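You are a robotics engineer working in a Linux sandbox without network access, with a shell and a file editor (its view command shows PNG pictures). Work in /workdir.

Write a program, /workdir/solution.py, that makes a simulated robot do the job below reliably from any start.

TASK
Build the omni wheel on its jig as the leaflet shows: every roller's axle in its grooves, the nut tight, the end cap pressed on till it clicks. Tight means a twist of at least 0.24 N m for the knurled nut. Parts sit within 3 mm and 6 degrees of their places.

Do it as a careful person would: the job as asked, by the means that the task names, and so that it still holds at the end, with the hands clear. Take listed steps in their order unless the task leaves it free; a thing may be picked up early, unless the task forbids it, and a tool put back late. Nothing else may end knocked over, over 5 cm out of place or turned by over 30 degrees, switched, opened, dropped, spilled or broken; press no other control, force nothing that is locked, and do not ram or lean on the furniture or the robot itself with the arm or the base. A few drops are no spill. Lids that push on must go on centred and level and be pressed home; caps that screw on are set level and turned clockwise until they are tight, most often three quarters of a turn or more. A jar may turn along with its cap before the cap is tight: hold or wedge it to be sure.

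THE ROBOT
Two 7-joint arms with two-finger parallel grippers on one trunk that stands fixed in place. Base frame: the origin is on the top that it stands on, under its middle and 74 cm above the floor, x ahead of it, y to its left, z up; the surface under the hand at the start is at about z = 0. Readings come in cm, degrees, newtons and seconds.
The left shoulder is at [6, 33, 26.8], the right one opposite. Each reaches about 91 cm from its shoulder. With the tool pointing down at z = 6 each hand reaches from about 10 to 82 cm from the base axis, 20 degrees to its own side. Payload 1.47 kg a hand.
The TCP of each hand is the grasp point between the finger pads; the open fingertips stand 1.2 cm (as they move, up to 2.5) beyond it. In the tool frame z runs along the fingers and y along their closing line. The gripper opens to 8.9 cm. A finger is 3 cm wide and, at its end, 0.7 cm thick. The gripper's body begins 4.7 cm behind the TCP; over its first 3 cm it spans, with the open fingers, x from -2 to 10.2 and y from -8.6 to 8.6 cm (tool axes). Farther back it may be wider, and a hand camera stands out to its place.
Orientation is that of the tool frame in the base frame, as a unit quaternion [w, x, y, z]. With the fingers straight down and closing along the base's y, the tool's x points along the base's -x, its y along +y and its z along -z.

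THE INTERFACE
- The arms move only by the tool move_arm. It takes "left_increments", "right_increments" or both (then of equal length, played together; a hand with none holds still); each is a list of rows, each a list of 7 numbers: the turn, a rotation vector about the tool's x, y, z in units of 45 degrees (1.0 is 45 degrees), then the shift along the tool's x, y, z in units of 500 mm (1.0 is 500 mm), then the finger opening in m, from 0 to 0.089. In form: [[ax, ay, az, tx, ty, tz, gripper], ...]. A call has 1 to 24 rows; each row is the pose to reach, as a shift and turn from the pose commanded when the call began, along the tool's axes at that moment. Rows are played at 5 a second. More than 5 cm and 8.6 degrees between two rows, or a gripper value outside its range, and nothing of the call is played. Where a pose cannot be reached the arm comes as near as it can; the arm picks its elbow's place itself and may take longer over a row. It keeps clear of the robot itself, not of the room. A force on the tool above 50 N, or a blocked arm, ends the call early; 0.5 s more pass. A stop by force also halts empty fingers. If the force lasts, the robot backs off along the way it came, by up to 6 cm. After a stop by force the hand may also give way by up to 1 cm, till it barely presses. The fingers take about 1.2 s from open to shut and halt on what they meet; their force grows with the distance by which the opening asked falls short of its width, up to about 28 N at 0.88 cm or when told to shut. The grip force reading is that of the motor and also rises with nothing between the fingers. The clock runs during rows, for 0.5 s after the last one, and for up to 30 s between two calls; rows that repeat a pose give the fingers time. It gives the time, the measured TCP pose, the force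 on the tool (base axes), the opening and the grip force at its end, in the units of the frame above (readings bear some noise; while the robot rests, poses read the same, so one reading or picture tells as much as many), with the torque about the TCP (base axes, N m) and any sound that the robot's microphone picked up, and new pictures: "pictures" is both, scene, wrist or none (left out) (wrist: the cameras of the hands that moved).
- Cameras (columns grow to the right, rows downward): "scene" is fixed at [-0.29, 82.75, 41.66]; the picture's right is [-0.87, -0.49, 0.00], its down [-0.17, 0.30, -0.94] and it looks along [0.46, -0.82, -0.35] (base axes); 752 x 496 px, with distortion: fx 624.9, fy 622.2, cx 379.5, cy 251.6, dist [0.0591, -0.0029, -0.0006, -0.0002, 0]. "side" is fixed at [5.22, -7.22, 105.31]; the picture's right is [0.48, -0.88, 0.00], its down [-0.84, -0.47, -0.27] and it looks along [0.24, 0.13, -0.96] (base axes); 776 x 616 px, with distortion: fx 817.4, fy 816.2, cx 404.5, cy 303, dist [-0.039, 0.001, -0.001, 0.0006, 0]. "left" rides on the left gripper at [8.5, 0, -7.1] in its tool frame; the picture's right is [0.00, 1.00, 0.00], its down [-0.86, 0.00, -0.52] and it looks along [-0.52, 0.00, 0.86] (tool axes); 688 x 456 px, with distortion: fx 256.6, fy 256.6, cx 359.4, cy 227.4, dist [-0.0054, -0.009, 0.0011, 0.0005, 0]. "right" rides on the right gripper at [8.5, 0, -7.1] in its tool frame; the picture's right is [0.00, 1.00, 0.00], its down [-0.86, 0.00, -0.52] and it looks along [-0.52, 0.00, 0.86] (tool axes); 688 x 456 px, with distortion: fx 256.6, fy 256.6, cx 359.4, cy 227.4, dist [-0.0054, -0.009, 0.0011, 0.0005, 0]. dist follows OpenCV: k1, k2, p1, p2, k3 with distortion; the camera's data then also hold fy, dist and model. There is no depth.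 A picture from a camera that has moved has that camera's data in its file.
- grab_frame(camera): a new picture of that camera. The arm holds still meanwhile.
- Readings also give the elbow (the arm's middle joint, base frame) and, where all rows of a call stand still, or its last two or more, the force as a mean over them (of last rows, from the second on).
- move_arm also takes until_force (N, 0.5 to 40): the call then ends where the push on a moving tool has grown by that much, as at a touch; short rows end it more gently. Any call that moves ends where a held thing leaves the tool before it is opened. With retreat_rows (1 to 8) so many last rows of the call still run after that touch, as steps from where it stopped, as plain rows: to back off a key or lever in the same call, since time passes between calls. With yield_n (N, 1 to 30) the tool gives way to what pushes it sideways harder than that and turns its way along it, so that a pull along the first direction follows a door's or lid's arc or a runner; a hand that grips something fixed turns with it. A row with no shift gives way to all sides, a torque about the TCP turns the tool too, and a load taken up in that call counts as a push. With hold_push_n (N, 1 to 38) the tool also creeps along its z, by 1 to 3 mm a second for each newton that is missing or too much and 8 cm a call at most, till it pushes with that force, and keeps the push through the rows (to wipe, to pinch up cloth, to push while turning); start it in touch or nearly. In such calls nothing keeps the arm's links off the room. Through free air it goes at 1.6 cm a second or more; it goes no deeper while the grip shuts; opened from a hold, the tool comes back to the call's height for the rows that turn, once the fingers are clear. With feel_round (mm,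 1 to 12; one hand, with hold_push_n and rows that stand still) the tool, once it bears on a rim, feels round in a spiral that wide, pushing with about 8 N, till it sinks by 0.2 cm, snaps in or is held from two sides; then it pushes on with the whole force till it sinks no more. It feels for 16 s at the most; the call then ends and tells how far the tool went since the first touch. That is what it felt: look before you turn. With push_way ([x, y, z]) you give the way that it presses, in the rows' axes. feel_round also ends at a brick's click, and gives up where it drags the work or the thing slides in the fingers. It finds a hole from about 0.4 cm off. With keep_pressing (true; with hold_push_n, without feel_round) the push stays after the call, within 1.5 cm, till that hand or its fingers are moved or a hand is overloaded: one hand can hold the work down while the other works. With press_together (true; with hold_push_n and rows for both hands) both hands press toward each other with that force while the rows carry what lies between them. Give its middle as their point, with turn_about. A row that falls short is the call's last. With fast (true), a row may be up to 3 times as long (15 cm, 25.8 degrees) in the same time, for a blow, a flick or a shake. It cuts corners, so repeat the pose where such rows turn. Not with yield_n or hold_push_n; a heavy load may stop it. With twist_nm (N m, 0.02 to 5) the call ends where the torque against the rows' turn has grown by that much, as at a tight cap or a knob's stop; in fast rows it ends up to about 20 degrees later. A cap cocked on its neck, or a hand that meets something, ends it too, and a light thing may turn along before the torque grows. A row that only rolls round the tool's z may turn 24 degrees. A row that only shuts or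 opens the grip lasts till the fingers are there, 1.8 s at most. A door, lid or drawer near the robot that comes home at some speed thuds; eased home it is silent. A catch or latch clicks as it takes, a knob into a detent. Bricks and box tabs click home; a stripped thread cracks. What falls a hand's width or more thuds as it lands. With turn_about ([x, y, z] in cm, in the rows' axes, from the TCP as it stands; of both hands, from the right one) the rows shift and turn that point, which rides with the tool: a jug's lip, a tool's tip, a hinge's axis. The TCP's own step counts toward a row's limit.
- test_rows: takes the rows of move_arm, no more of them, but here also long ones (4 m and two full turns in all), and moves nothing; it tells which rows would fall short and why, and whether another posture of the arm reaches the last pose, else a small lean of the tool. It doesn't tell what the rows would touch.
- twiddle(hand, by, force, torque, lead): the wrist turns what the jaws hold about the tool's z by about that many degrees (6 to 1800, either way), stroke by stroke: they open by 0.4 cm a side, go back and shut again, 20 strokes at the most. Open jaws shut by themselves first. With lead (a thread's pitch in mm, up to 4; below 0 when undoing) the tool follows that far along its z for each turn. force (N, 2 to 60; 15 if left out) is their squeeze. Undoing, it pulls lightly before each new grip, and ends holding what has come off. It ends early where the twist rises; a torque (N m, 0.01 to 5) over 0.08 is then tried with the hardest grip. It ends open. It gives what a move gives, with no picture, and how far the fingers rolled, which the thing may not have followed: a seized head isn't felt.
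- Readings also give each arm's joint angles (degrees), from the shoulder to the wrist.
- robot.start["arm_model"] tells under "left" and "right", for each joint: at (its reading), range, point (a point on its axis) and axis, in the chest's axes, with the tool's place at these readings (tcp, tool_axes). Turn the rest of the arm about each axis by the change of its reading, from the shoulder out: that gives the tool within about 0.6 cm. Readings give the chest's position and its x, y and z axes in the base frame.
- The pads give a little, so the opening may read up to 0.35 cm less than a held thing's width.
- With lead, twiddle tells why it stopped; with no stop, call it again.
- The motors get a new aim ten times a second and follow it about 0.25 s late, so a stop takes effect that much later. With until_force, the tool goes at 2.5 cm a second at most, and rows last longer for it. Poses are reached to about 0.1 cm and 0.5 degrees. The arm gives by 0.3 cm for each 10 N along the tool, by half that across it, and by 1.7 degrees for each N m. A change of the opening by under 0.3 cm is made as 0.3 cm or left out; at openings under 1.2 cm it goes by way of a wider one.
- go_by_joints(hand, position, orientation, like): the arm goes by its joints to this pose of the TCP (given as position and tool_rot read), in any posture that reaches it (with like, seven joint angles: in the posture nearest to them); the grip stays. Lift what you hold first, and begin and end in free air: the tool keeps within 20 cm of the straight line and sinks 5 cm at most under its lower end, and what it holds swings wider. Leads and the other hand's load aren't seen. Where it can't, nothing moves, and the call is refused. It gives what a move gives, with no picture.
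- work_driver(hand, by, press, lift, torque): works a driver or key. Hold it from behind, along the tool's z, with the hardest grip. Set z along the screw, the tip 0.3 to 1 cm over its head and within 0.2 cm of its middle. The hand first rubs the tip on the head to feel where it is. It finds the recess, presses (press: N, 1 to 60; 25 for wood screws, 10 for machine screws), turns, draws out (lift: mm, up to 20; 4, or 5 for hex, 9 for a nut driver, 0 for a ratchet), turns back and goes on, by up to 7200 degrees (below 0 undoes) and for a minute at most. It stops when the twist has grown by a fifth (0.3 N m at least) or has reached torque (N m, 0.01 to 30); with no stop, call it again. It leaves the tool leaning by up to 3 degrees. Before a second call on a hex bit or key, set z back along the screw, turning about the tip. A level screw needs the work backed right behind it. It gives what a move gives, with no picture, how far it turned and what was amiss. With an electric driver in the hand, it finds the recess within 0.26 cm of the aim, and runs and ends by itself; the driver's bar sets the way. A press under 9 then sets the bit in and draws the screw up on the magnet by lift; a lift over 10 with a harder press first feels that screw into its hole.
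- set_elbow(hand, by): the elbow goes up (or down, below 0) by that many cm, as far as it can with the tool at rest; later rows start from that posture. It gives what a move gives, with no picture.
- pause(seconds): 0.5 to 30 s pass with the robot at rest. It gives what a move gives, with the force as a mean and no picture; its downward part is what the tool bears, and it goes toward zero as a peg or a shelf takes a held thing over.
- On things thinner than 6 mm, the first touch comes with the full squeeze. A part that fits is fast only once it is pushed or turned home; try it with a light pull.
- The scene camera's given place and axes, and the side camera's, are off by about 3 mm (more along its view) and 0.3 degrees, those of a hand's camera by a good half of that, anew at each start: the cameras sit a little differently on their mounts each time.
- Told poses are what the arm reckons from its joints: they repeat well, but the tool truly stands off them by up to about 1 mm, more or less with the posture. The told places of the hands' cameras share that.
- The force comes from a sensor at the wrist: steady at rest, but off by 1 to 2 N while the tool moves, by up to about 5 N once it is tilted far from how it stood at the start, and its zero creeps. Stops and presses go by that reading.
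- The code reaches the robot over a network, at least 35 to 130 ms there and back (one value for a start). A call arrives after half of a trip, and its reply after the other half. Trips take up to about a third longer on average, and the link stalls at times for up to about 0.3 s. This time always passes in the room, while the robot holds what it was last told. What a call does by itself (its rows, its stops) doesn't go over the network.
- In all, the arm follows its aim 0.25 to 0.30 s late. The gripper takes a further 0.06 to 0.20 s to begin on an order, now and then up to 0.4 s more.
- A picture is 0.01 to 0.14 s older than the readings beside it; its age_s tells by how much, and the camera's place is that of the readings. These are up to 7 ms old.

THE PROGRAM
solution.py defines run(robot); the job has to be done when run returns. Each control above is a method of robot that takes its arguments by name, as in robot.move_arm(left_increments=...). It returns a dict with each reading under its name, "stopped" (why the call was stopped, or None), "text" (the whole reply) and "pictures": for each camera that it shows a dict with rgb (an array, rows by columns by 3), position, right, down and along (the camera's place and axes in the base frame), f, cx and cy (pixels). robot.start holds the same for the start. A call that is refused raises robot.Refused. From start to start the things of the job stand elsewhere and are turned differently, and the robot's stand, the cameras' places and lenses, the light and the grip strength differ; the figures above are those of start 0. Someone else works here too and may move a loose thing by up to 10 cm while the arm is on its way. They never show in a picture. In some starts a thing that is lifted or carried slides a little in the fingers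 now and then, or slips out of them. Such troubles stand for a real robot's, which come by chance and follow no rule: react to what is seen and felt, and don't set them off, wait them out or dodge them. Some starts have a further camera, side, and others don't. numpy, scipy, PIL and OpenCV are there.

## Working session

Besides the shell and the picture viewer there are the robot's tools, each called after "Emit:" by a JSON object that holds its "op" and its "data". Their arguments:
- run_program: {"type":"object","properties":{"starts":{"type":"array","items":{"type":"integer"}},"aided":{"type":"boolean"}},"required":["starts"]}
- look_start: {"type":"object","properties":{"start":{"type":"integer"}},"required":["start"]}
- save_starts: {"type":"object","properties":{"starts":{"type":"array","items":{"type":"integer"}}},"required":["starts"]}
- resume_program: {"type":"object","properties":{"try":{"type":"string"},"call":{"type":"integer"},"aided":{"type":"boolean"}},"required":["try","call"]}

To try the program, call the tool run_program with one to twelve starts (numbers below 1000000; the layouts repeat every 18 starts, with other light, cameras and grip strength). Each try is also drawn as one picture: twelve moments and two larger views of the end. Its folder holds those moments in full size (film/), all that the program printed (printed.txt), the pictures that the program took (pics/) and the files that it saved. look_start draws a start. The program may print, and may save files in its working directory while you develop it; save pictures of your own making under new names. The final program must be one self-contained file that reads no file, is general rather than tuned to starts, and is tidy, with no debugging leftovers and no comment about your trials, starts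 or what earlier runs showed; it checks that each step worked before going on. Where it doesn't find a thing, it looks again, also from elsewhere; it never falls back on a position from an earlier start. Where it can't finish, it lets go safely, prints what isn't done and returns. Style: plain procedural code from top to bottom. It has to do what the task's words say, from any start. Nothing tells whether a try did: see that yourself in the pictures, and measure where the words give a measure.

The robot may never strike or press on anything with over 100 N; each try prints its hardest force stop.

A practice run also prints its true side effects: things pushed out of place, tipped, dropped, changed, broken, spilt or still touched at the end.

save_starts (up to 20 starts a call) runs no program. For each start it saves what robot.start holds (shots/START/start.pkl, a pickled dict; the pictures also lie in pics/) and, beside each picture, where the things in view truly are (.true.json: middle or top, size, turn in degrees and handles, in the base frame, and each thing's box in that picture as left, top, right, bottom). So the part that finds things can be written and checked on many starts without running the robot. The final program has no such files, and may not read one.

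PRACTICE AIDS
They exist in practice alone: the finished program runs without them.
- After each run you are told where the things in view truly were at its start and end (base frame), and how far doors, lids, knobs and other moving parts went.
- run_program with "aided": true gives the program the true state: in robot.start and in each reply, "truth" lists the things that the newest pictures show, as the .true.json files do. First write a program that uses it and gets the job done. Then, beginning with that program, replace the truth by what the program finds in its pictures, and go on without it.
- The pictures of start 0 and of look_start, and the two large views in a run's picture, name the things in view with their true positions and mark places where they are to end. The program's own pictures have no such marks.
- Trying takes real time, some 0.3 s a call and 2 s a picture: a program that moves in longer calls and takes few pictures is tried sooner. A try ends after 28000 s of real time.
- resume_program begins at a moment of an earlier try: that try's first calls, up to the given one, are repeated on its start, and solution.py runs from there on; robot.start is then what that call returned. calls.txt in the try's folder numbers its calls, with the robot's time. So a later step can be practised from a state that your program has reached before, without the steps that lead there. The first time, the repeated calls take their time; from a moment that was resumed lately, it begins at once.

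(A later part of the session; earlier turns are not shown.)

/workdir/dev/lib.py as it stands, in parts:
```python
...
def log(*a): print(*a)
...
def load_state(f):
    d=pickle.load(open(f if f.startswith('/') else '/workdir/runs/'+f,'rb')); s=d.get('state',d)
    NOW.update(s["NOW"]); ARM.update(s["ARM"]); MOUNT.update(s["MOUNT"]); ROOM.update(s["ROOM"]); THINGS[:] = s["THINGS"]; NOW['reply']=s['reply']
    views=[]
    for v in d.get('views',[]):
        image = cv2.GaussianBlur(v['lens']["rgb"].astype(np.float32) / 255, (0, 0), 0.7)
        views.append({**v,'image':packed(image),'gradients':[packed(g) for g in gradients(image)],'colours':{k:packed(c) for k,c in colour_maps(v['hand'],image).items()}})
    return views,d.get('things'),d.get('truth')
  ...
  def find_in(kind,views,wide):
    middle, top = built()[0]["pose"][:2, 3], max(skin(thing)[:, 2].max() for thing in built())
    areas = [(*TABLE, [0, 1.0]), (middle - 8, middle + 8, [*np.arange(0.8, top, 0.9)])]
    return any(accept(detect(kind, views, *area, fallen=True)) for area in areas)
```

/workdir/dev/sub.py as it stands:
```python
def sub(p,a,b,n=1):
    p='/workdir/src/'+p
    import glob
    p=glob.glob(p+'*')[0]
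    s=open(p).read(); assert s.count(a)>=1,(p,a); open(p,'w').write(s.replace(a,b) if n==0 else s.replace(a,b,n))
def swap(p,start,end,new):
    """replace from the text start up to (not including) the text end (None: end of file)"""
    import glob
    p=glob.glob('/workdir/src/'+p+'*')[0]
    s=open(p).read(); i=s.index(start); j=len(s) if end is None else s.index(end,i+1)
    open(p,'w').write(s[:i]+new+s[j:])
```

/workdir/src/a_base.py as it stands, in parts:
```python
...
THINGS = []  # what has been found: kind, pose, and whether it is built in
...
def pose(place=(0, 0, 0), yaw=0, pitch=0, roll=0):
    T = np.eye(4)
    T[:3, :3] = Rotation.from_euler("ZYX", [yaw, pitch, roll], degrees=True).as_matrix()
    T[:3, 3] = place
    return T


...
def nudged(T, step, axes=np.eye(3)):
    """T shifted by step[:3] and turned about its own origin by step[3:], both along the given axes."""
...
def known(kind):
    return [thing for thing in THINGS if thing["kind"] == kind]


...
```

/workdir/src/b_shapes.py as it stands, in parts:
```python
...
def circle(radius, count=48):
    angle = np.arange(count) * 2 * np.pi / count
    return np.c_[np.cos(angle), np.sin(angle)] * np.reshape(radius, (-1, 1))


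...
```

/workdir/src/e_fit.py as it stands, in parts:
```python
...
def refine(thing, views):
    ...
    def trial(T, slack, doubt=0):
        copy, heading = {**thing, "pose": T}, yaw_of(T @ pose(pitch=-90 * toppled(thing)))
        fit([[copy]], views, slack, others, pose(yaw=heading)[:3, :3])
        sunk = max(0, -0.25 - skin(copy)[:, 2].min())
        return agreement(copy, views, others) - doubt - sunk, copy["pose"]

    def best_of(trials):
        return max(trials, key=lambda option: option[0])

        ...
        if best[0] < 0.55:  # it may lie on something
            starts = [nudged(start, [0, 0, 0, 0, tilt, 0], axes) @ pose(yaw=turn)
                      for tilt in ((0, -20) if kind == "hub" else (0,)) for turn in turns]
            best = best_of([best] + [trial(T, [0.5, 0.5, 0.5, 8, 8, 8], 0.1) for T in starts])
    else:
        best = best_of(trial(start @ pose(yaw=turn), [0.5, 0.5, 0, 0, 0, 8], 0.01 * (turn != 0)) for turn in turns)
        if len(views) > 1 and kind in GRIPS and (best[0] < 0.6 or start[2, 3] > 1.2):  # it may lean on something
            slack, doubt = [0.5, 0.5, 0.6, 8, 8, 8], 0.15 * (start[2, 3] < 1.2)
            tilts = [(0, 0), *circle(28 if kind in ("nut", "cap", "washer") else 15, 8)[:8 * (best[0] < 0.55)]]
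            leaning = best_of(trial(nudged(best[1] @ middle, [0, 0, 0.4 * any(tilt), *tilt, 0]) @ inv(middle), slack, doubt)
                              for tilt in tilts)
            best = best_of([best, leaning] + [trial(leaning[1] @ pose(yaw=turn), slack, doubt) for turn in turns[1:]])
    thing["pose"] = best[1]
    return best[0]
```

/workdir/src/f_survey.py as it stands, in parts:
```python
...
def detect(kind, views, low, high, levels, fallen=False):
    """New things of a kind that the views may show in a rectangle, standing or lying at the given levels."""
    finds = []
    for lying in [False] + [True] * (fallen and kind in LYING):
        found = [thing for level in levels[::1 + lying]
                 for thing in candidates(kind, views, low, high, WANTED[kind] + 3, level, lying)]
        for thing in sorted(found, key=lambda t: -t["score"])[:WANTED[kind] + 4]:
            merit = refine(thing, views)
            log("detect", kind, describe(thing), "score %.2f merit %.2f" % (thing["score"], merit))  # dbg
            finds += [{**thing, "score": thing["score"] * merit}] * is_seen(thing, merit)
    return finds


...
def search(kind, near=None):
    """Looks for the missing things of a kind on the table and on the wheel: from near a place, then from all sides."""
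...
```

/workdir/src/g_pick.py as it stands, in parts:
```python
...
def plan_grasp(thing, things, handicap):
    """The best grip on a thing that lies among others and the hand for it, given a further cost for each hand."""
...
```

View /workdir/runs/045_start244/film.png

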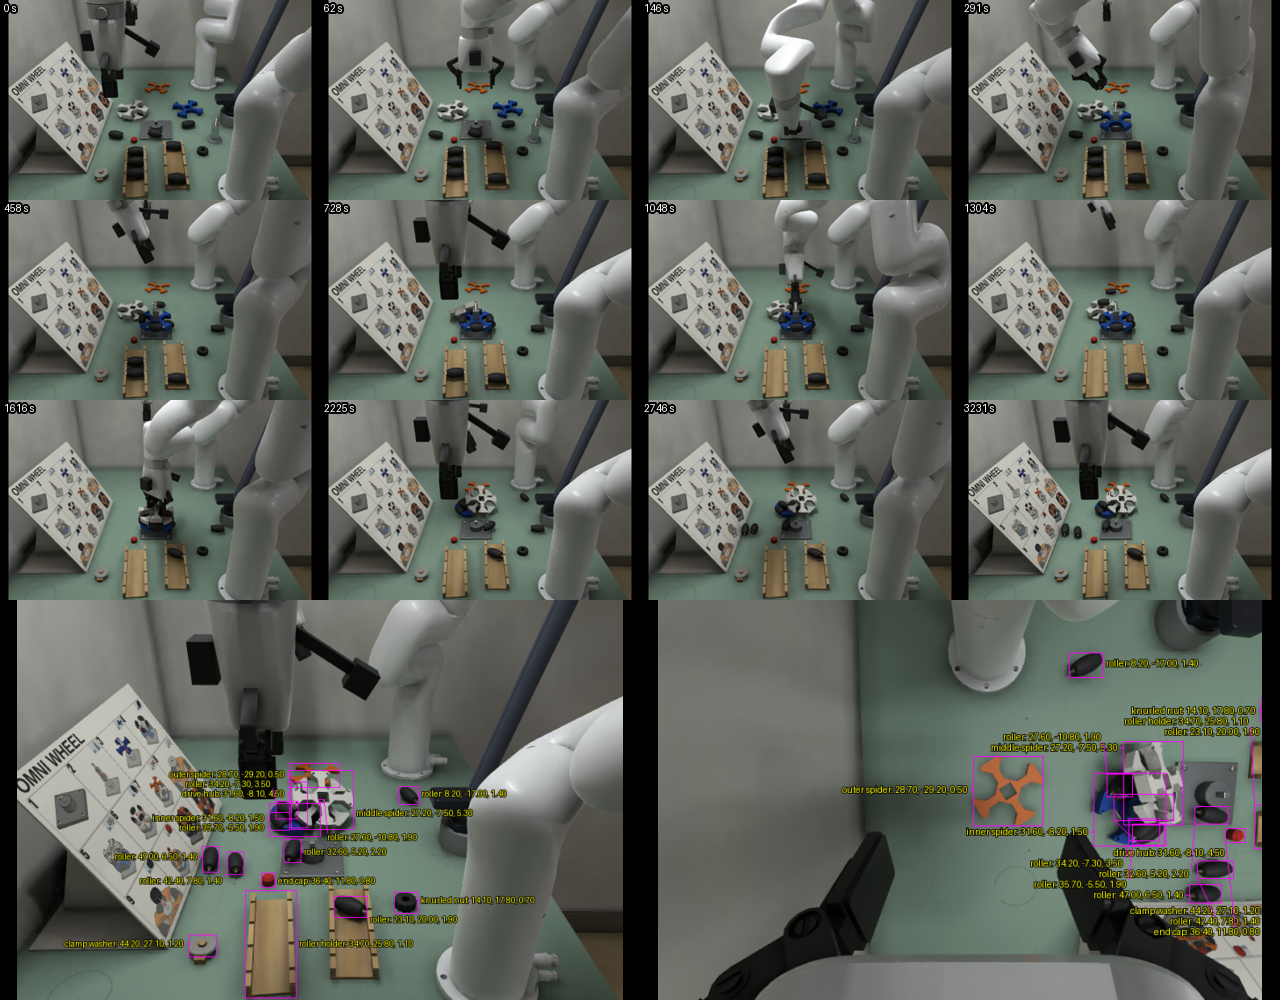

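```bash
cd /workdir && W=200 python3 dev/ev.py 045_start244 340 430 | grep -v "turn in seat" | cut -c1-170 | head -70; python3 - <<'EOF'
import cv2,numpy as np,glob
d='/workdir/runs/045_start244/'
fs=sorted(glob.glob(d+'d451_placed*.jpg'))+sorted(glob.glob(d+'d444_placed*.jpg'))[:1]
print(fs)
cv2.imwrite('/workdir/pics/a.png',np.hstack([cv2.imread(n) for n in fs]))
EOF
```

```text
== 045_start244
340 lowered to -0.15 False F [-1.1, -0.1, 1.1] M [0.07, -0.19, -0.1] w 2.72
347 wheel [-0.03 -0.04 0.] top [-0.03 -0.04 0.44] | true-est [-0.03 -0.05 -0.02] dyaw -0.3 tilt 0
347 placed [-0.07 -0.03 0.07 0. -0.7 0.7] merit 0.66 | true-est [0.01 -0.08 -0.02] dyaw -0.0 tilt 14
347 plan middle spider (38.31 -6.11 0.00 y71.5 t0.0) cost 8 left (([-0. , 0. , 3.8]), ([-45., 0., 0.]), 6.44, '')
351 pick (38.31 -6.11 0.00 y71.5 t0.0) -> (38.31 -6.09 0.00 y71.4 t0.0) merit 0.82 | true-est [-0.01 -0.01 0.04] dyaw -0.4 tilt 0
354 gripped F [0.0, 0.0, 0.1] M [0.0, -0.02, -0.01] w 4.80 27.7 [-0.01 -0.03 0.04 0.22 0.05 0.26]
357 NOTE FORCED DROP middle spider [36.01 -3.27 19.98]
359 LOST middle spider (31.07 2.93 20.01 y-153.3 t179.7)
367 detect middle spider (33.91 -3.41 1.00 y30.4 t0.0) score 0.74 merit 0.18
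367 detect middle spider (34.13 -3.38 0.00 y28.9 t0.0) score 0.69 merit 0.16
367 detect middle spider (32.95 -1.87 0.00 y75.6 t0.0) score 0.51 merit 0.17
367 detect middle spider (28.65 -27.52 -0.00 y34.5 t0.0) score 0.50 merit 0.04
367 detect middle spider (32.76 -1.83 1.00 y75.4 t0.0) score 0.49 merit 0.15
367 detect middle spider (33.35 -2.30 2.66 y28.7 t15.6) score 0.59 merit 0.22
367 detect middle spider (33.83 -2.43 0.80 y24.4 t0.0) score 0.57 merit 0.17
367 detect middle spider (33.60 -2.08 1.86 y25.0 t18.2) score 0.56 merit 0.23
367 detect middle spider (33.11 -2.03 3.55 y29.7 t17.1) score 0.56 merit 0.20
367 detect middle spider (32.75 -2.21 4.82 y30.7 t15.1) score 0.50 merit 0.19
378 aim right [-0.03 0.14 0.05 0. -0.23 0.]
381 detect middle spider (33.32 -2.73 2.45 y31.5 t23.2) score 0.72 merit 0.21
381 detect middle spider (34.14 -2.92 0.00 y24.9 t0.0) score 0.64 merit 0.20
381 detect middle spider (33.10 -1.17 0.00 y64.6 t0.0) score 0.47 merit 0.13
381 detect middle spider (32.38 -3.26 0.00 y49.1 t0.0) score 0.47 merit 0.17
381 detect middle spider (32.47 -0.85 1.00 y53.9 t0.0) score 0.45 merit 0.12
381 detect middle spider (33.50 -2.17 2.06 y26.8 t18.2) score 0.61 merit 0.28
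381 detect middle spider (33.80 -2.37 0.80 y23.7 t0.0) score 0.61 merit 0.20
381 detect middle spider (33.24 -2.46 2.99 y30.5 t22.4) score 0.58 merit 0.34
381 detect middle spider (33.11 -2.74 3.03 y32.5 t3.0) score 0.52 merit 0.19
381 detect middle spider (31.83 -0.93 2.15 y58.1 t8.8) score 0.46 merit 0.15
381 detect middle spider (46.87 67.20 -0.00 y42.9 t0.0) score 0.58 merit 0.09
381 detect middle spider (48.19 70.70 0.00 y-0.7 t0.0) score 0.56 merit 0.06
381 detect middle spider (48.40 67.99 -0.00 y14.1 t0.0) score 0.52 merit 0.06
381 detect middle spider (45.89 69.65 0.00 y6.8 t0.0) score 0.47 merit 0.08
395 detect middle spider (34.70 -3.55 1.00 y29.8 t0.0) score 0.59 merit 0.15
395 detect middle spider (35.36 -3.64 0.00 y30.1 t0.0) score 0.55 merit 0.14
395 detect middle spider (34.84 -1.49 -0.00 y10.3 t0.0) score 0.53 merit 0.15
395 detect middle spider (34.11 -1.50 1.00 y10.3 t0.0) score 0.50 merit 0.14
395 detect middle spider (32.73 -1.32 -0.00 y44.0 t0.0) score 0.49 merit 0.13
395 detect middle spider (33.32 -2.06 2.38 y26.1 t20.0) score 0.53 merit 0.24
395 detect middle spider (34.46 -2.47 0.80 y14.4 t0.0) score 0.52 merit 0.17
395 detect middle spider (32.80 -1.97 3.28 y24.9 t18.0) score 0.51 merit 0.17
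395 detect middle spider (31.69 -0.97 2.21 y36.3 t17.2) score 0.50 merit 0.14
395 detect middle spider (32.52 -2.00 0.80 y43.6 t0.0) score 0.49 merit 0.14
395 detect middle spider (-8.77 -39.51 0.00 y86.4 t0.0) score 0.33 merit 0.05
395 detect middle spider (-5.37 -28.15 0.00 y44.9 t0.0) score 0.32 merit 0.04
395 detect middle spider (-8.12 -30.46 -0.00 y84.9 t0.0) score 0.31 merit 0.06
395 detect middle spider (-8.41 -36.74 0.00 y1.0 t0.0) score 0.30 merit 0.06
395 detect middle spider (39.42 68.11 -0.00 y13.3 t0.0) score 0.47 merit 0.07
395 detect middle spider (37.80 69.90 0.00 y-0.1 t0.0) score 0.44 merit 0.07
395 detect middle spider (36.75 68.06 0.00 y4.9 t0.0) score 0.43 merit 0.05
395 detect middle spider (40.76 66.56 0.00 y54.5 t0.0) score 0.38 merit 0.07
409 detect middle spider (33.75 -3.22 1.00 y30.6 t0.0) score 0.81 merit 0.20
409 detect middle spider (33.54 -2.81 0.00 y31.3 t0.0) score 0.72 merit 0.20
409 detect middle spider (33.15 -1.26 1.00 y1.2 t0.0) score 0.49 merit 0.14
409 detect middle spider (33.42 -4.76 0.00 y27.9 t0.0) score 0.49 merit 0.12
409 detect middle spider (31.84 -2.97 1.00 y53.4 t0.0) score 0.45 merit 0.15
409 detect middle spider (33.46 -2.53 0.80 y30.2 t0.0) score 0.70 merit 0.20
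409 detect middle spider (33.17 -2.12 2.15 y30.6 t24.1) score 0.65 merit 0.34
409 detect middle spider (33.22 -2.41 3.00 y30.8 t17.3) score 0.62 merit 0.29
409 detect middle spider (33.19 -2.58 3.46 y33.7 t17.2) score 0.55 merit 0.29
409 detect middle spider (33.48 -2.50 4.02 y30.3 t3.8) score 0.50 merit 0.16
409 detect middle spider (-9.14 -47.78 0.00 y80.1 t0.0) score 0.33 merit 0.10
409 detect middle spider (-8.68 -43.74 0.00 y74.3 t0.0) score 0.32 merit 0.07
409 detect middle spider (-7.63 -45.31 0.00 y2.3 t0.0) score 0.31 merit 0.08
409 detect middle spider (-7.34 -41.10 -0.00 y84.8 t0.0) score 0.29 merit 0.08
409 detect middle spider (47.61 69.16 0.00 y2.4 t0.0) score 0.30 merit 0.04
409 detect middle spider (47.91 72.74 0.00 y0.8 t0.0) score 0.27 merit 0.05
423 detect middle spider (28.20 -28.98 -0.00 y33.9 t0.0) score 0.33 merit 0.02
423 detect middle spider (26.86 -3.78 1.00 y45.1 t0.0) score 0.31 merit 0.03
['/workdir/runs/045_start244/d451_placed0.jpg', '/workdir/runs/045_start244/d451_placed1.jpg', '/workdir/runs/045_start244/d444_placed0.jpg']
```

View /workdir/pics/a.png

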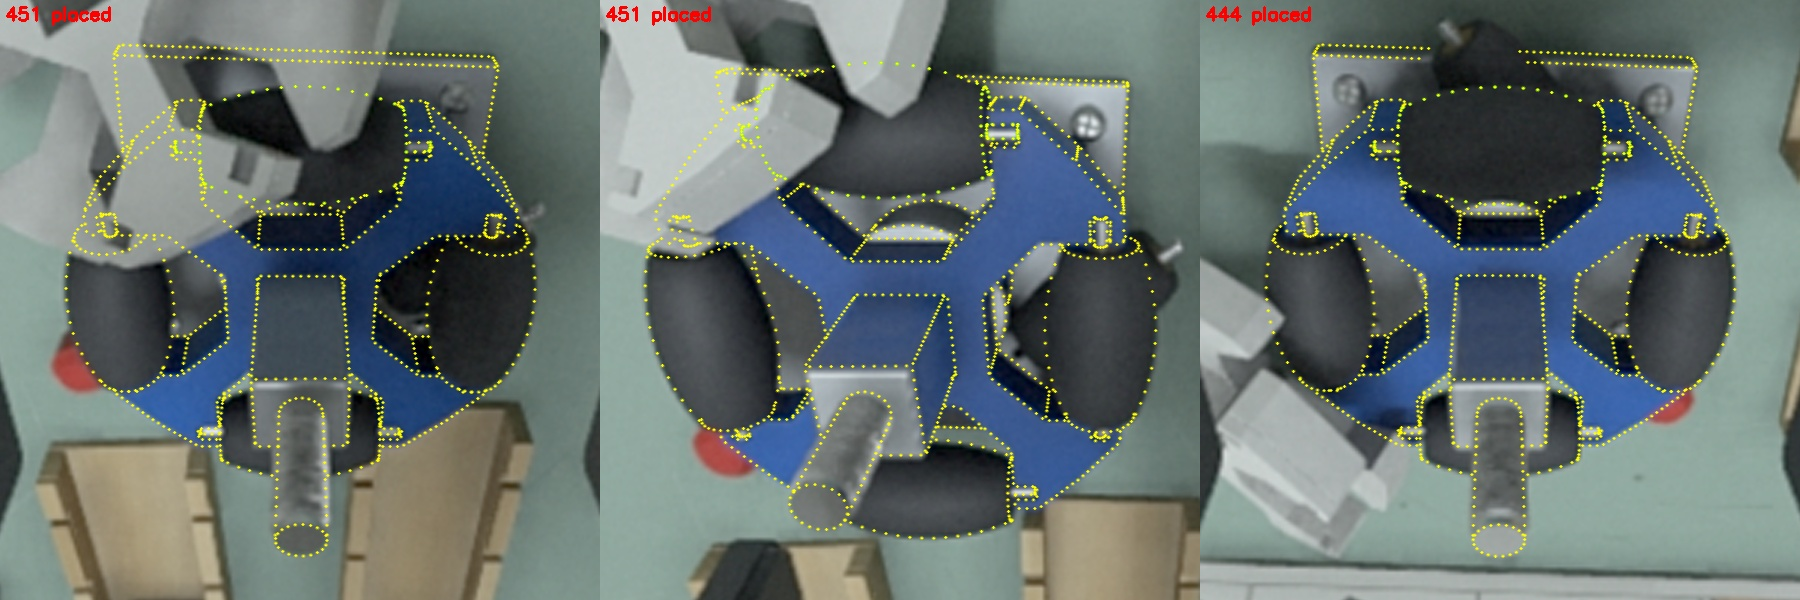

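```bash
cd /workdir && cat dev/t23.py; ls runs/045_start244/*search.pkl | head; python3 - <<'EOF'
import pickle
d=pickle.load(open('/workdir/runs/045_start244/d381_search.pkl','rb'))
for t in d['truth']: print(t['name'],t['centre'],t['yaw'],t.get('tilt'))
print(d['truth'][0])
d=pickle.load(open('/workdir/runs/045_start244/d451_placed.pkl','rb'))
for t in d['truth']: print(t['name'],t['centre'],t['yaw'],t.get('tilt'))
EOF
grep -l "spider" runs/0[234]*/printed.txt | head -30
```

```text
# offline test of the search's detection: t23.py kinds 'glob' [part n]
exec(open('/workdir/dev/lib.py').read())
import sys,re
kinds=sys.argv[1].split(','); files=sorted(f for g in sys.argv[2].split(',') for f in glob.glob('/workdir/runs/'+g+'_search.pkl'))
verbose=os.environ.get('V'); LOG=[]
def log(*a): LOG.append(a); verbose and print('     ',*a)
if len(sys.argv)>3: files=files[int(sys.argv[3])::int(sys.argv[4])]
MID={'hub': 4.53, 'inner spider': .825, 'middle spider': 1.46, 'outer spider': .44, 'washer': .2, 'nut': .7, 'cap': .8, 'roller': 0}
for f in files:
    st=pickle.load(open(f,'rb'))['state']
    miss=[k for k in GRIPS if sum(t['kind']==k for t in st['THINGS'])<WANTED[k] and (k in kinds or kinds==['all'])]
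    if not miss: continue
    views,_,truth=load_state(f)
    if not views: continue
    sib=sorted(glob.glob(os.path.dirname(f)+'/d*.pkl')); i=sib.index(f)
    kind=miss[0]; tr=[]
    for g in sib[i:i+5]:
        tr+=[u for u in pickle.load(open(g,'rb'))['truth'] if NAMES.get(u['name'],u['name'])==kind]
        if tr and kind!='roller': break
    t0=time.time(); n=len(THINGS); LOG.clear()
    ok=find_in(kind,views,len(views)>3)
    res=[]
    for t in THINGS[n:]:
        c=put(t['pose'],[0,0,MID[kind]]); u=min(tr,key=lambda u:norm(c-u['centre'])) if tr else None
        res.append((describe(t),u and round(norm(c-u['centre']),1),u and u.get('tilt')))
    top=sorted([a for a in LOG if a[0]=='detect'],key=lambda a:-float(a[3].split()[1])*float(a[3].split()[3]))[:1]
    print(f[14:-11],kind,len(views),'OK ' if ok else 'MISS',res or (tr[:1] and (tr[0]['centre'],tr[0].get('tilt'))),top and top[0][2:],'%.0fs'%(time.time()-t0),flush=True)
runs/045_start244/d1000_search.pkl
runs/045_start244/d1022_search.pkl
runs/045_start244/d1065_search.pkl
runs/045_start244/d1098_search.pkl
runs/045_start244/d1141_search.pkl
runs/045_start244/d1205_search.pkl
runs/045_start244/d1228_search.pkl
runs/045_start244/d1242_search.pkl
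runs/045_start244/d1285_search.pkl
runs/045_start244/d1301_search.pkl
drive hub [29.0, 5.5, 7.3] 2.0 0
inner spider [29.0, 5.5, 4.2] -88.0 0
middle spider [33.4, -3.0, 4.3] -147.0 35
outer spider [28.7, -29.2, 0.5] -147.0 0
clamp washer [44.2, 27.1, 1.2] -90.0 0
roller [23.2, 30.2, 2.0] -89.0 0
roller [33.8, 5.8, 4.9] -178.0 129
roller [7.2, 6.4, 1.4] 119.0 97
roller [28.8, 10.4, 4.9] -88.0 49
roller [24.1, 5.4, 4.9] -177.0 79
roller [34.5, 28.1, 2.0] -86.0 0
roller [29.0, 0.7, 4.9] 92.0 125
roller [24.3, 5.7, 2.2] 129.0 178
knurled nut [14.1, 17.8, 0.7] 16.0 0
end cap [36.4, 11.8, 0.8] 70.0 0
roller holder [34.7, 25.8, 1.1] -86.0 0
{'name': 'drive hub', 'centre': [29.0, 5.5, 7.3], 'size': [4.7, 4.7, 9.1], 'yaw': 2.0, 'tilt': 0, 'foot_top_z': [2.8, 11.9]}
drive hub [29.0, 5.5, 7.3] 2.0 0
inner spider [29.0, 5.5, 4.2] -88.0 0
middle spider [33.4, -3.0, 4.3] -147.0 35
outer spider [28.7, -29.2, 0.5] -147.0 0
clamp washer [44.2, 27.1, 1.2] -90.0 0
roller [23.2, 30.2, 2.0] -89.0 0
roller [33.8, 5.8, 4.9] -178.0 129
roller [7.2, 6.4, 1.4] 119.0 97
roller [28.8, 10.4, 4.9] -88.0 49
roller [24.1, 5.4, 4.9] -177.0 79
roller [34.5, 28.1, 2.0] -86.0 0
roller [29.0, 0.7, 4.9] 92.0 125
roller [24.3, 5.7, 2.2] 129.0 178
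knurled nut [14.1, 17.8, 0.7] 16.0 0
end cap [36.4, 11.8, 0.8] 70.0 0
roller holder [23.3, 23.3, 1.1] -89.0 0
runs/023_start53/printed.txt
runs/024_start46/printed.txt
runs/025_start48/printed.txt
runs/026_start43/printed.txt
runs/031_start46/printed.txt
runs/033_start61/printed.txt
runs/033_start64/printed.txt
runs/033_start65/printed.txt
runs/033_start66/printed.txt
runs/034_start64/printed.txt
runs/035_start64/printed.txt
runs/038_start143/printed.txt
runs/038_start144/printed.txt
runs/040_start212/printed.txt
runs/040_start218/printed.txt
runs/041_start0/printed.txt
runs/041_start1/printed.txt
runs/041_start2/printed.txt
runs/041_start3/printed.txt
runs/041_start4/printed.txt
runs/041_start5/printed.txt
runs/041_start6/printed.txt
runs/041_start7/printed.txt
runs/042_start0/printed.txt
runs/042_start2/printed.txt
runs/042_start5/printed.txt
runs/043_start1/printed.txt
runs/043_start6/printed.txt
runs/043_start7/printed.txt
runs/045_start239/printed.txt
```

```bash
cd /workdir && python3 - <<'EOF'
import glob,pickle,os
# all saved searches / picks in which a spider truly leans
for f in sorted(glob.glob('runs/0[234]*/d*_search.pkl')):
    try: d=pickle.load(open(f,'rb'))
    except Exception as e: continue
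    kinds=[t['kind'] for t in d['state']['THINGS']]
    for t in d['truth']:
        if 'spider' in t['name'] and t['name'] not in kinds:
            print(f,len(d['views']),t['name'],t['centre'],t['yaw'],t.get('tilt'))
EOF
```

```text
runs/023_start43/d510_search.pkl 3 outer spider [46.8, -28.7, 0.5] -63.0 0
runs/023_start49/d121_search.pkl 6 inner spider [5.9, -16.6, 0.8] 46.0 0
runs/023_start52/d292_search.pkl 3 middle spider [35.4, -14.5, 1.5] -91.0 0
runs/032_start58/d458_search.pkl 3 outer spider [32.0, -22.3, 0.5] 82.0 0
runs/033_start61/d159_search.pkl 3 inner spider [19.5, -4.1, 1.2] -77.0 176
runs/033_start61/d171_search.pkl 3 inner spider [19.5, -4.1, 1.2] -77.0 176
runs/033_start61/d183_search.pkl 3 inner spider [19.5, -4.1, 1.2] -77.0 176
runs/033_start61/d195_search.pkl 3 inner spider [19.5, -4.1, 1.2] -77.0 176
runs/033_start61/d207_search.pkl 3 inner spider [19.5, -4.1, 1.2] -77.0 176
runs/033_start61/d219_search.pkl 3 inner spider [19.5, -4.1, 1.2] -77.0 176
runs/033_start61/d231_search.pkl 3 inner spider [19.5, -4.1, 1.2] -77.0 176
runs/033_start61/d243_search.pkl 3 inner spider [19.5, -4.1, 1.2] -77.0 176
runs/033_start61/d255_search.pkl 3 inner spider [19.5, -4.1, 1.2] -77.0 176
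runs/033_start61/d267_search.pkl 3 inner spider [19.5, -4.1, 1.2] -77.0 176
runs/033_start61/d279_search.pkl 3 inner spider [19.5, -4.1, 1.2] -77.0 176
runs/033_start61/d291_search.pkl 3 inner spider [19.5, -4.1, 1.2] -77.0 176
runs/033_start61/d303_search.pkl 3 inner spider [19.5, -4.1, 1.2] -77.0 176
runs/033_start61/d315_search.pkl 3 inner spider [19.5, -4.1, 1.2] -77.0 176
runs/033_start61/d327_search.pkl 3 inner spider [19.5, -4.1, 1.2] -77.0 176
runs/033_start64/d386_search.pkl 3 middle spider [38.3, -7.1, 1.5] -110.0 0
runs/036_start102/d165_search.pkl 6 inner spider [20.0, -20.6, 0.8] -17.0 0
runs/036_start103/d261_search.pkl 3 middle spider [26.9, -15.7, 1.5] -91.0 0
runs/038_start140/d479_search.pkl 3 outer spider [27.3, -26.6, 0.5] 48.0 0
runs/038_start141/d295_search.pkl 3 inner spider [22.6, -10.5, 1.3] -59.0 4
runs/038_start141/d335_search.pkl 3 inner spider [29.2, -6.9, 1.9] -46.0 3
runs/038_start143/d144_search.pkl 3 inner spider [23.1, -8.9, 0.8] 158.0 180
runs/038_start147/d494_search.pkl 3 outer spider [32.7, -9.5, 0.5] -21.0 0
runs/040_start212/d451_search.pkl 3 outer spider [30.6, -24.2, 0.5] 86.0 0
runs/040_start212/d496_search.pkl 3 outer spider [30.6, -24.1, 0.5] 86.0 0
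runs/040_start218/d161_search.pkl 3 inner spider [9.8, -9.8, 0.8] -29.0 0
runs/040_start218/d180_search.pkl 3 inner spider [9.5, -9.8, 0.8] -29.0 0
runs/040_start218/d342_search.pkl 3 middle spider [41.1, -9.6, 1.5] -88.0 0
runs/045_start239/d138_search.pkl 3 inner spider [20.7, -3.4, 1.3] 160.0 5
runs/045_start244/d367_search.pkl 3 middle spider [33.4, -3.0, 4.3] -147.0 35
runs/045_start244/d381_search.pkl 6 middle spider [33.4, -3.0, 4.3] -147.0 35
runs/045_start244/d395_search.pkl 6 middle spider [33.4, -3.0, 4.3] -147.0 35
runs/045_start244/d409_search.pkl 6 middle spider [33.4, -3.0, 4.3] -147.0 35
runs/045_start244/d423_search.pkl 6 middle spider [33.4, -3.0, 4.3] -147.0 35
runs/045_start244/d465_search.pkl 6 middle spider [33.4, -3.0, 4.3] -147.0 35
runs/045_start244/d505_search.pkl 6 middle spider [34.8, -6.4, 1.5] -150.0 0
runs/045_start244/d521_search.pkl 3 middle spider [34.8, -6.4, 1.5] -150.0 0
runs/045_start244/d535_search.pkl 6 middle spider [34.8, -6.4, 1.5] -150.0 0
runs/045_start244/d570_search.pkl 3 middle spider [34.8, -6.4, 1.5] -149.0 0
runs/045_start244/d584_search.pkl 6 middle spider [34.8, -6.4, 1.5] -149.0 0
runs/045_start244/d608_search.pkl 3 middle spider [34.8, -6.4, 1.5] -149.0 0
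runs/045_start244/d643_search.pkl 6 middle spider [34.8, -6.4, 1.5] -149.0 0
runs/045_start244/d686_search.pkl 6 middle spider [34.8, -6.4, 1.5] -149.0 0
```

```bash
cd /workdir && python3 - <<'EOF'
exec(open('dev/sub.py').read())
swap('e', """            tilts = [(0, 0), *circle(28""", """    thing["pose"] = best[1]""", """            tilts = [(0, 0), *circle(28 if kind in ("nut", "cap", "washer") else 15, 8)[:8 * (best[0] < 0.55)]]
            leaning = (-1, best[1])
            for lift_by in (0.4, 0, 0, 0):
                earlier, centre = leaning[0], leaning[1] @ middle
                starts = [nudged(centre, [0, 0, lift_by * any(tilt), *tilt, 0]) @ inv(middle) for tilt in tilts]
                leaning = best_of([leaning] + [trial(T, slack, doubt) for T in starts])
                if not max(0.2, earlier + 0.02) < leaning[0] < 0.6:
                    break
                tilts = [(0, 0), *circle(9, 6)]
            best = best_of([best, leaning] + [trial(leaning[1] @ pose(yaw=turn), slack, doubt) for turn in turns[1:]])
""")
EOF
sed -n '/^def refine/,$p' src/e_fit.py | tail -22; V=1 timeout 550 python3 dev/t23.py 'middle spider' '045_start244/d3[0-9][0-9],045_start244/d409,045_start244/d423' 2>&1 | cut -c1-170
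```

```text
        if best[0] < 0.55:  # it may lie on something
            starts = [nudged(start, [0, 0, 0, 0, tilt, 0], axes) @ pose(yaw=turn)
                      for tilt in ((0, -20) if kind == "hub" else (0,)) for turn in turns]
            best = best_of([best] + [trial(T, [0.5, 0.5, 0.5, 8, 8, 8], 0.1) for T in starts])
    else:
        best = best_of(trial(start @ pose(yaw=turn), [0.5, 0.5, 0, 0, 0, 8], 0.01 * (turn != 0)) for turn in turns)
        if len(views) > 1 and kind in GRIPS and (best[0] < 0.6 or start[2, 3] > 1.2):  # it may lean on something
            slack, doubt = [0.5, 0.5, 0.6, 8, 8, 8], 0.15 * (start[2, 3] < 1.2)
            tilts = [(0, 0), *circle(28 if kind in ("nut", "cap", "washer") else 15, 8)[:8 * (best[0] < 0.55)]]
            leaning = (-1, best[1])
            for lift_by in (0.4, 0, 0, 0):
                earlier, centre = leaning[0], leaning[1] @ middle
                starts = [nudged(centre, [0, 0, lift_by * any(tilt), *tilt, 0]) @ inv(middle) for tilt in tilts]
                leaning = best_of([leaning] + [trial(T, slack, doubt) for T in starts])
                if not max(0.2, earlier + 0.02) < leaning[0] < 0.6:
                    break
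                tilts = [(0, 0), *circle(9, 6)]
            best = best_of([best, leaning] + [trial(leaning[1] @ pose(yaw=turn), slack, doubt) for turn in turns[1:]])
    thing["pose"] = best[1]
    return best[0]


      detect middle spider (33.91 -3.41 1.00 y30.4 t0.0) score 0.74 merit 0.18
      detect middle spider (34.13 -3.38 0.00 y28.9 t0.0) score 0.69 merit 0.16
      detect middle spider (32.95 -1.87 0.00 y75.6 t0.0) score 0.51 merit 0.17
      detect middle spider (28.65 -27.52 -0.00 y34.5 t0.0) score 0.50 merit 0.04
      detect middle spider (32.76 -1.83 1.00 y75.4 t0.0) score 0.49 merit 0.15
      detect middle spider (33.01 -2.26 3.07 y33.4 t34.3) score 0.59 merit 0.69
      detect middle spider (33.83 -2.43 0.80 y24.4 t0.0) score 0.57 merit 0.17
      detect middle spider (33.60 -2.08 1.81 y26.0 t19.0) score 0.56 merit 0.24
      detect middle spider (33.11 -2.03 3.55 y29.7 t17.1) score 0.56 merit 0.20
      detect middle spider (32.75 -2.21 4.82 y30.7 t15.1) score 0.50 merit 0.19
045_start244/d367 middle spider 3 MISS ([33.4, -3.0, 4.3], 35) ('(33.01 -2.26 3.07 y33.4 t34.3)', 'score 0.59 merit 0.69') 32s
      detect middle spider (32.98 -2.27 3.11 y33.4 t34.3) score 0.72 merit 0.56
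      detect middle spider (34.14 -2.92 0.00 y24.9 t0.0) score 0.64 merit 0.20
      detect middle spider (33.10 -1.17 0.00 y64.6 t0.0) score 0.47 merit 0.13
      detect middle spider (32.38 -3.26 0.00 y49.1 t0.0) score 0.47 merit 0.17
      detect middle spider (32.47 -0.85 1.00 y53.9 t0.0) score 0.45 merit 0.12
      detect middle spider (32.98 -2.27 3.11 y33.4 t34.3) score 0.61 merit 0.71
      detect middle spider (33.80 -2.37 0.80 y23.7 t0.0) score 0.61 merit 0.20
      detect middle spider (32.98 -2.27 3.11 y33.4 t34.3) score 0.58 merit 0.71
      detect middle spider (33.11 -2.74 3.03 y32.5 t3.0) score 0.52 merit 0.19
      detect middle spider (31.83 -0.93 2.15 y58.1 t8.8) score 0.46 merit 0.15
045_start244/d381 middle spider 6 MISS ([33.4, -3.0, 4.3], 35) ('(32.98 -2.27 3.11 y33.4 t34.3)', 'score 0.61 merit 0.71') 36s
      detect middle spider (34.70 -3.55 1.00 y29.8 t0.0) score 0.59 merit 0.15
      detect middle spider (35.36 -3.64 0.00 y30.1 t0.0) score 0.55 merit 0.14
      detect middle spider (34.84 -1.49 -0.00 y10.3 t0.0) score 0.53 merit 0.15
      detect middle spider (34.11 -1.50 1.00 y10.3 t0.0) score 0.50 merit 0.14
      detect middle spider (32.73 -1.32 -0.00 y44.0 t0.0) score 0.49 merit 0.13
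      detect middle spider (32.96 -2.26 3.16 y33.4 t34.5) score 0.53 merit 0.70
      detect middle spider (34.46 -2.47 0.80 y14.4 t0.0) score 0.52 merit 0.17
      detect middle spider (32.80 -1.97 3.28 y24.9 t18.0) score 0.51 merit 0.17
      detect middle spider (31.69 -0.97 2.21 y36.3 t17.2) score 0.50 merit 0.14
      detect middle spider (32.52 -2.00 0.80 y43.6 t0.0) score 0.49 merit 0.14
045_start244/d395 middle spider 6 MISS ([33.4, -3.0, 4.3], 35) ('(32.96 -2.26 3.16 y33.4 t34.5)', 'score 0.53 merit 0.70') 31s
      detect middle spider (33.75 -3.22 1.00 y30.6 t0.0) score 0.81 merit 0.20
      detect middle spider (33.54 -2.81 0.00 y31.3 t0.0) score 0.72 merit 0.20
      detect middle spider (33.15 -1.26 1.00 y1.2 t0.0) score 0.49 merit 0.14
      detect middle spider (33.42 -4.76 0.00 y27.9 t0.0) score 0.49 merit 0.12
      detect middle spider (31.84 -2.97 1.00 y53.4 t0.0) score 0.45 merit 0.15
      detect middle spider (33.46 -2.53 0.80 y30.2 t0.0) score 0.70 merit 0.20
      detect middle spider (32.99 -2.25 3.09 y33.4 t34.6) score 0.65 merit 0.75
      detect middle spider (32.99 -2.25 3.09 y33.4 t34.6) score 0.62 merit 0.75
      detect middle spider (32.99 -2.25 3.09 y33.4 t34.6) score 0.55 merit 0.75
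      detect middle spider (33.48 -2.50 4.02 y30.3 t3.8) score 0.50 merit 0.16
      accept middle spider (32.99 -2.25 3.09 y33.4 t34.6) 0.49
045_start244/d409 middle spider 6 OK  [('(32.99 -2.25 3.09 y33.4 t34.6)', np.float64(0.1), 35)] ('(32.99 -2.25 3.09 y33.4 t34.6)', 'score 0.65 merit 0.75') 37s
      detect middle spider (28.20 -28.98 -0.00 y33.9 t0.0) score 0.33 merit 0.02
      detect middle spider (26.86 -3.78 1.00 y45.1 t0.0) score 0.31 merit 0.03
      detect middle spider (27.32 -3.87 -0.00 y44.2 t0.0) score 0.30 merit 0.03
      detect middle spider (29.56 -2.57 1.00 y10.7 t0.0) score 0.30 merit 0.07
      detect middle spider (28.85 2.66 1.00 y3.5 t0.0) score 0.29 merit 0.11
      detect middle spider (27.39 2.45 6.19 y4.2 t19.3) score 0.32 merit 0.07
      detect middle spider (26.63 3.23 7.44 y7.3 t14.9) score 0.32 merit 0.07
      detect middle spider (25.77 2.23 9.10 y3.7 t15.7) score 0.32 merit 0.05
      detect middle spider (27.34 3.14 5.12 y7.2 t12.8) score 0.32 merit 0.07
      detect middle spider (27.36 3.22 6.16 y7.2 t13.6) score 0.31 merit 0.07
045_start244/d423 middle spider 6 MISS ([33.4, -3.0, 4.3], 35) ('(28.85 2.66 1.00 y3.5 t0.0)', 'score 0.29 merit 0.11') 22s
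```

```bash
cd /workdir && python3 - <<'EOF'
exec(open('dev/sub.py').read())
sub('f', '''"score": thing["score"] * merit}]''', '''"score": max(thing["score"], merit) * merit}]''')
EOF
cat > dev/t26.py <<'EOF'
exec(open('/workdir/dev/lib.py').read())
views,things,truth=load_state('045_start244/d367_search.pkl')
print(find_in('middle spider',views,False))
t=known('middle spider')[0]
plan_grasp(t,THINGS,{})
EOF
python3 dev/t26.py | tail -3; python3 - <<'EOF'
import glob,re,collections,numpy as np
m=[]
for f in glob.glob('/workdir/runs/04[045]_*/log.txt')+glob.glob('/workdir/runs/03[3-8]_*/log.txt'):
    for l in open(f):
        g=re.search(r'placed \[(.*?)\] merit (-?[\d.]+) \| true-est \[(.*?)\]',l)
        if g and float(g.group(2))<0.47: print(f[14:-8],l.strip()[:150])
EOF
```

```text
detect middle spider (33.11 -2.03 3.55 y29.7 t17.1) score 0.56 merit 0.20
detect middle spider (32.75 -2.21 4.82 y30.7 t15.1) score 0.50 merit 0.19
False
045_start244 [451 t985 r1452]   placed [-0.04 -0.04  0.01 -0.   -0.1   0.48] merit 0.37 | true-est [-0.06  0.02  0.04] dyaw -0.2 tilt 125
045_start244 [814 t1780 r2617]   placed [-0.15  0.06 -0.57 -0.    0.03 -3.27] merit 0.12 | true-est [-2.61 -7.18 -2.88] dyaw 18.5 tilt 75
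045_start244 [821 t1790 r2625]   placed [-0.09  0.24 -0.47 -0.    0.2   0.18] merit 0.02 | true-est [-4.88 -4.41 -2.18] dyaw 40.0 tilt 175
045_start244 [828 t1802 r2637]   placed [-0.06 -0.12 -0.16 -0.   -0.81 -6.23] merit 0.11 | true-est [ 0.35 -0.06 -2.49] dyaw -42.8 tilt 175
045_start244 [835 t1811 r2646]   placed [-0.01  0.01 -0.32 -0.    2.27  1.13] merit 0.08 | true-est [ 2.41 -2.67 -3.13] dyaw 14.9 tilt 75
045_start244 [1049 t2289 r3219]   placed [ 0.04  0.19 -0.46  0.   -0.59  0.64] merit 0.23 | true-est [-0.66  0.1  -2.19] dyaw -0.8 tilt 41
045_start244 [1125 t2457 r3393]   placed [-0.05  0.2   0.02 -0.    2.32  1.36] merit 0.24 | true-est [-0.26  0.05 -2.67] dyaw -1.6 tilt 26
045_start244 [1189 t2574 r3500]   placed [ 0.12  0.16 -0.26  0.   -0.8   0.06] merit 0.18 | true-est [-0.32 -0.42 -2.39] dyaw -3.8 tilt 26
045_start244 [1269 t2739 r3643]   placed [ 0.03  0.23 -0.21 -0.    6.42  1.04] merit 0.18 | true-est [-1.13 -0.68 -2.44] dyaw 3.5 tilt 77
045_start244 [1360 t2943 r3886]   placed [ 0.05  0.22 -0.32  0.   -0.36 -0.63] merit 0.17 | true-est [-1.1  -0.71 -2.33] dyaw 4.8 tilt 77
045_start244 [1403 t3022 r3985]   placed [ 0.33  0.1   0.7   0.    0.97 -0.59] merit 0.16 | true-est [-1.12 -1.37 -3.35] dyaw 0.3 tilt 77
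045_start244 [1492 t3202 r4174]   placed [ 0.1   0.18 -0.1   0.   -0.73 -2.83] merit 0.16 | true-est [-0.95 -1.28 -2.55] dyaw 2.1 tilt 77Traceback (most recent call last):
  File "/workdir/dev/t26.py", line 4, in <module>
    t=known('middle spider')[0]
      ~~~~~~~~~~~~~~~~~~~~~~^^^
IndexError: list index out of range
```

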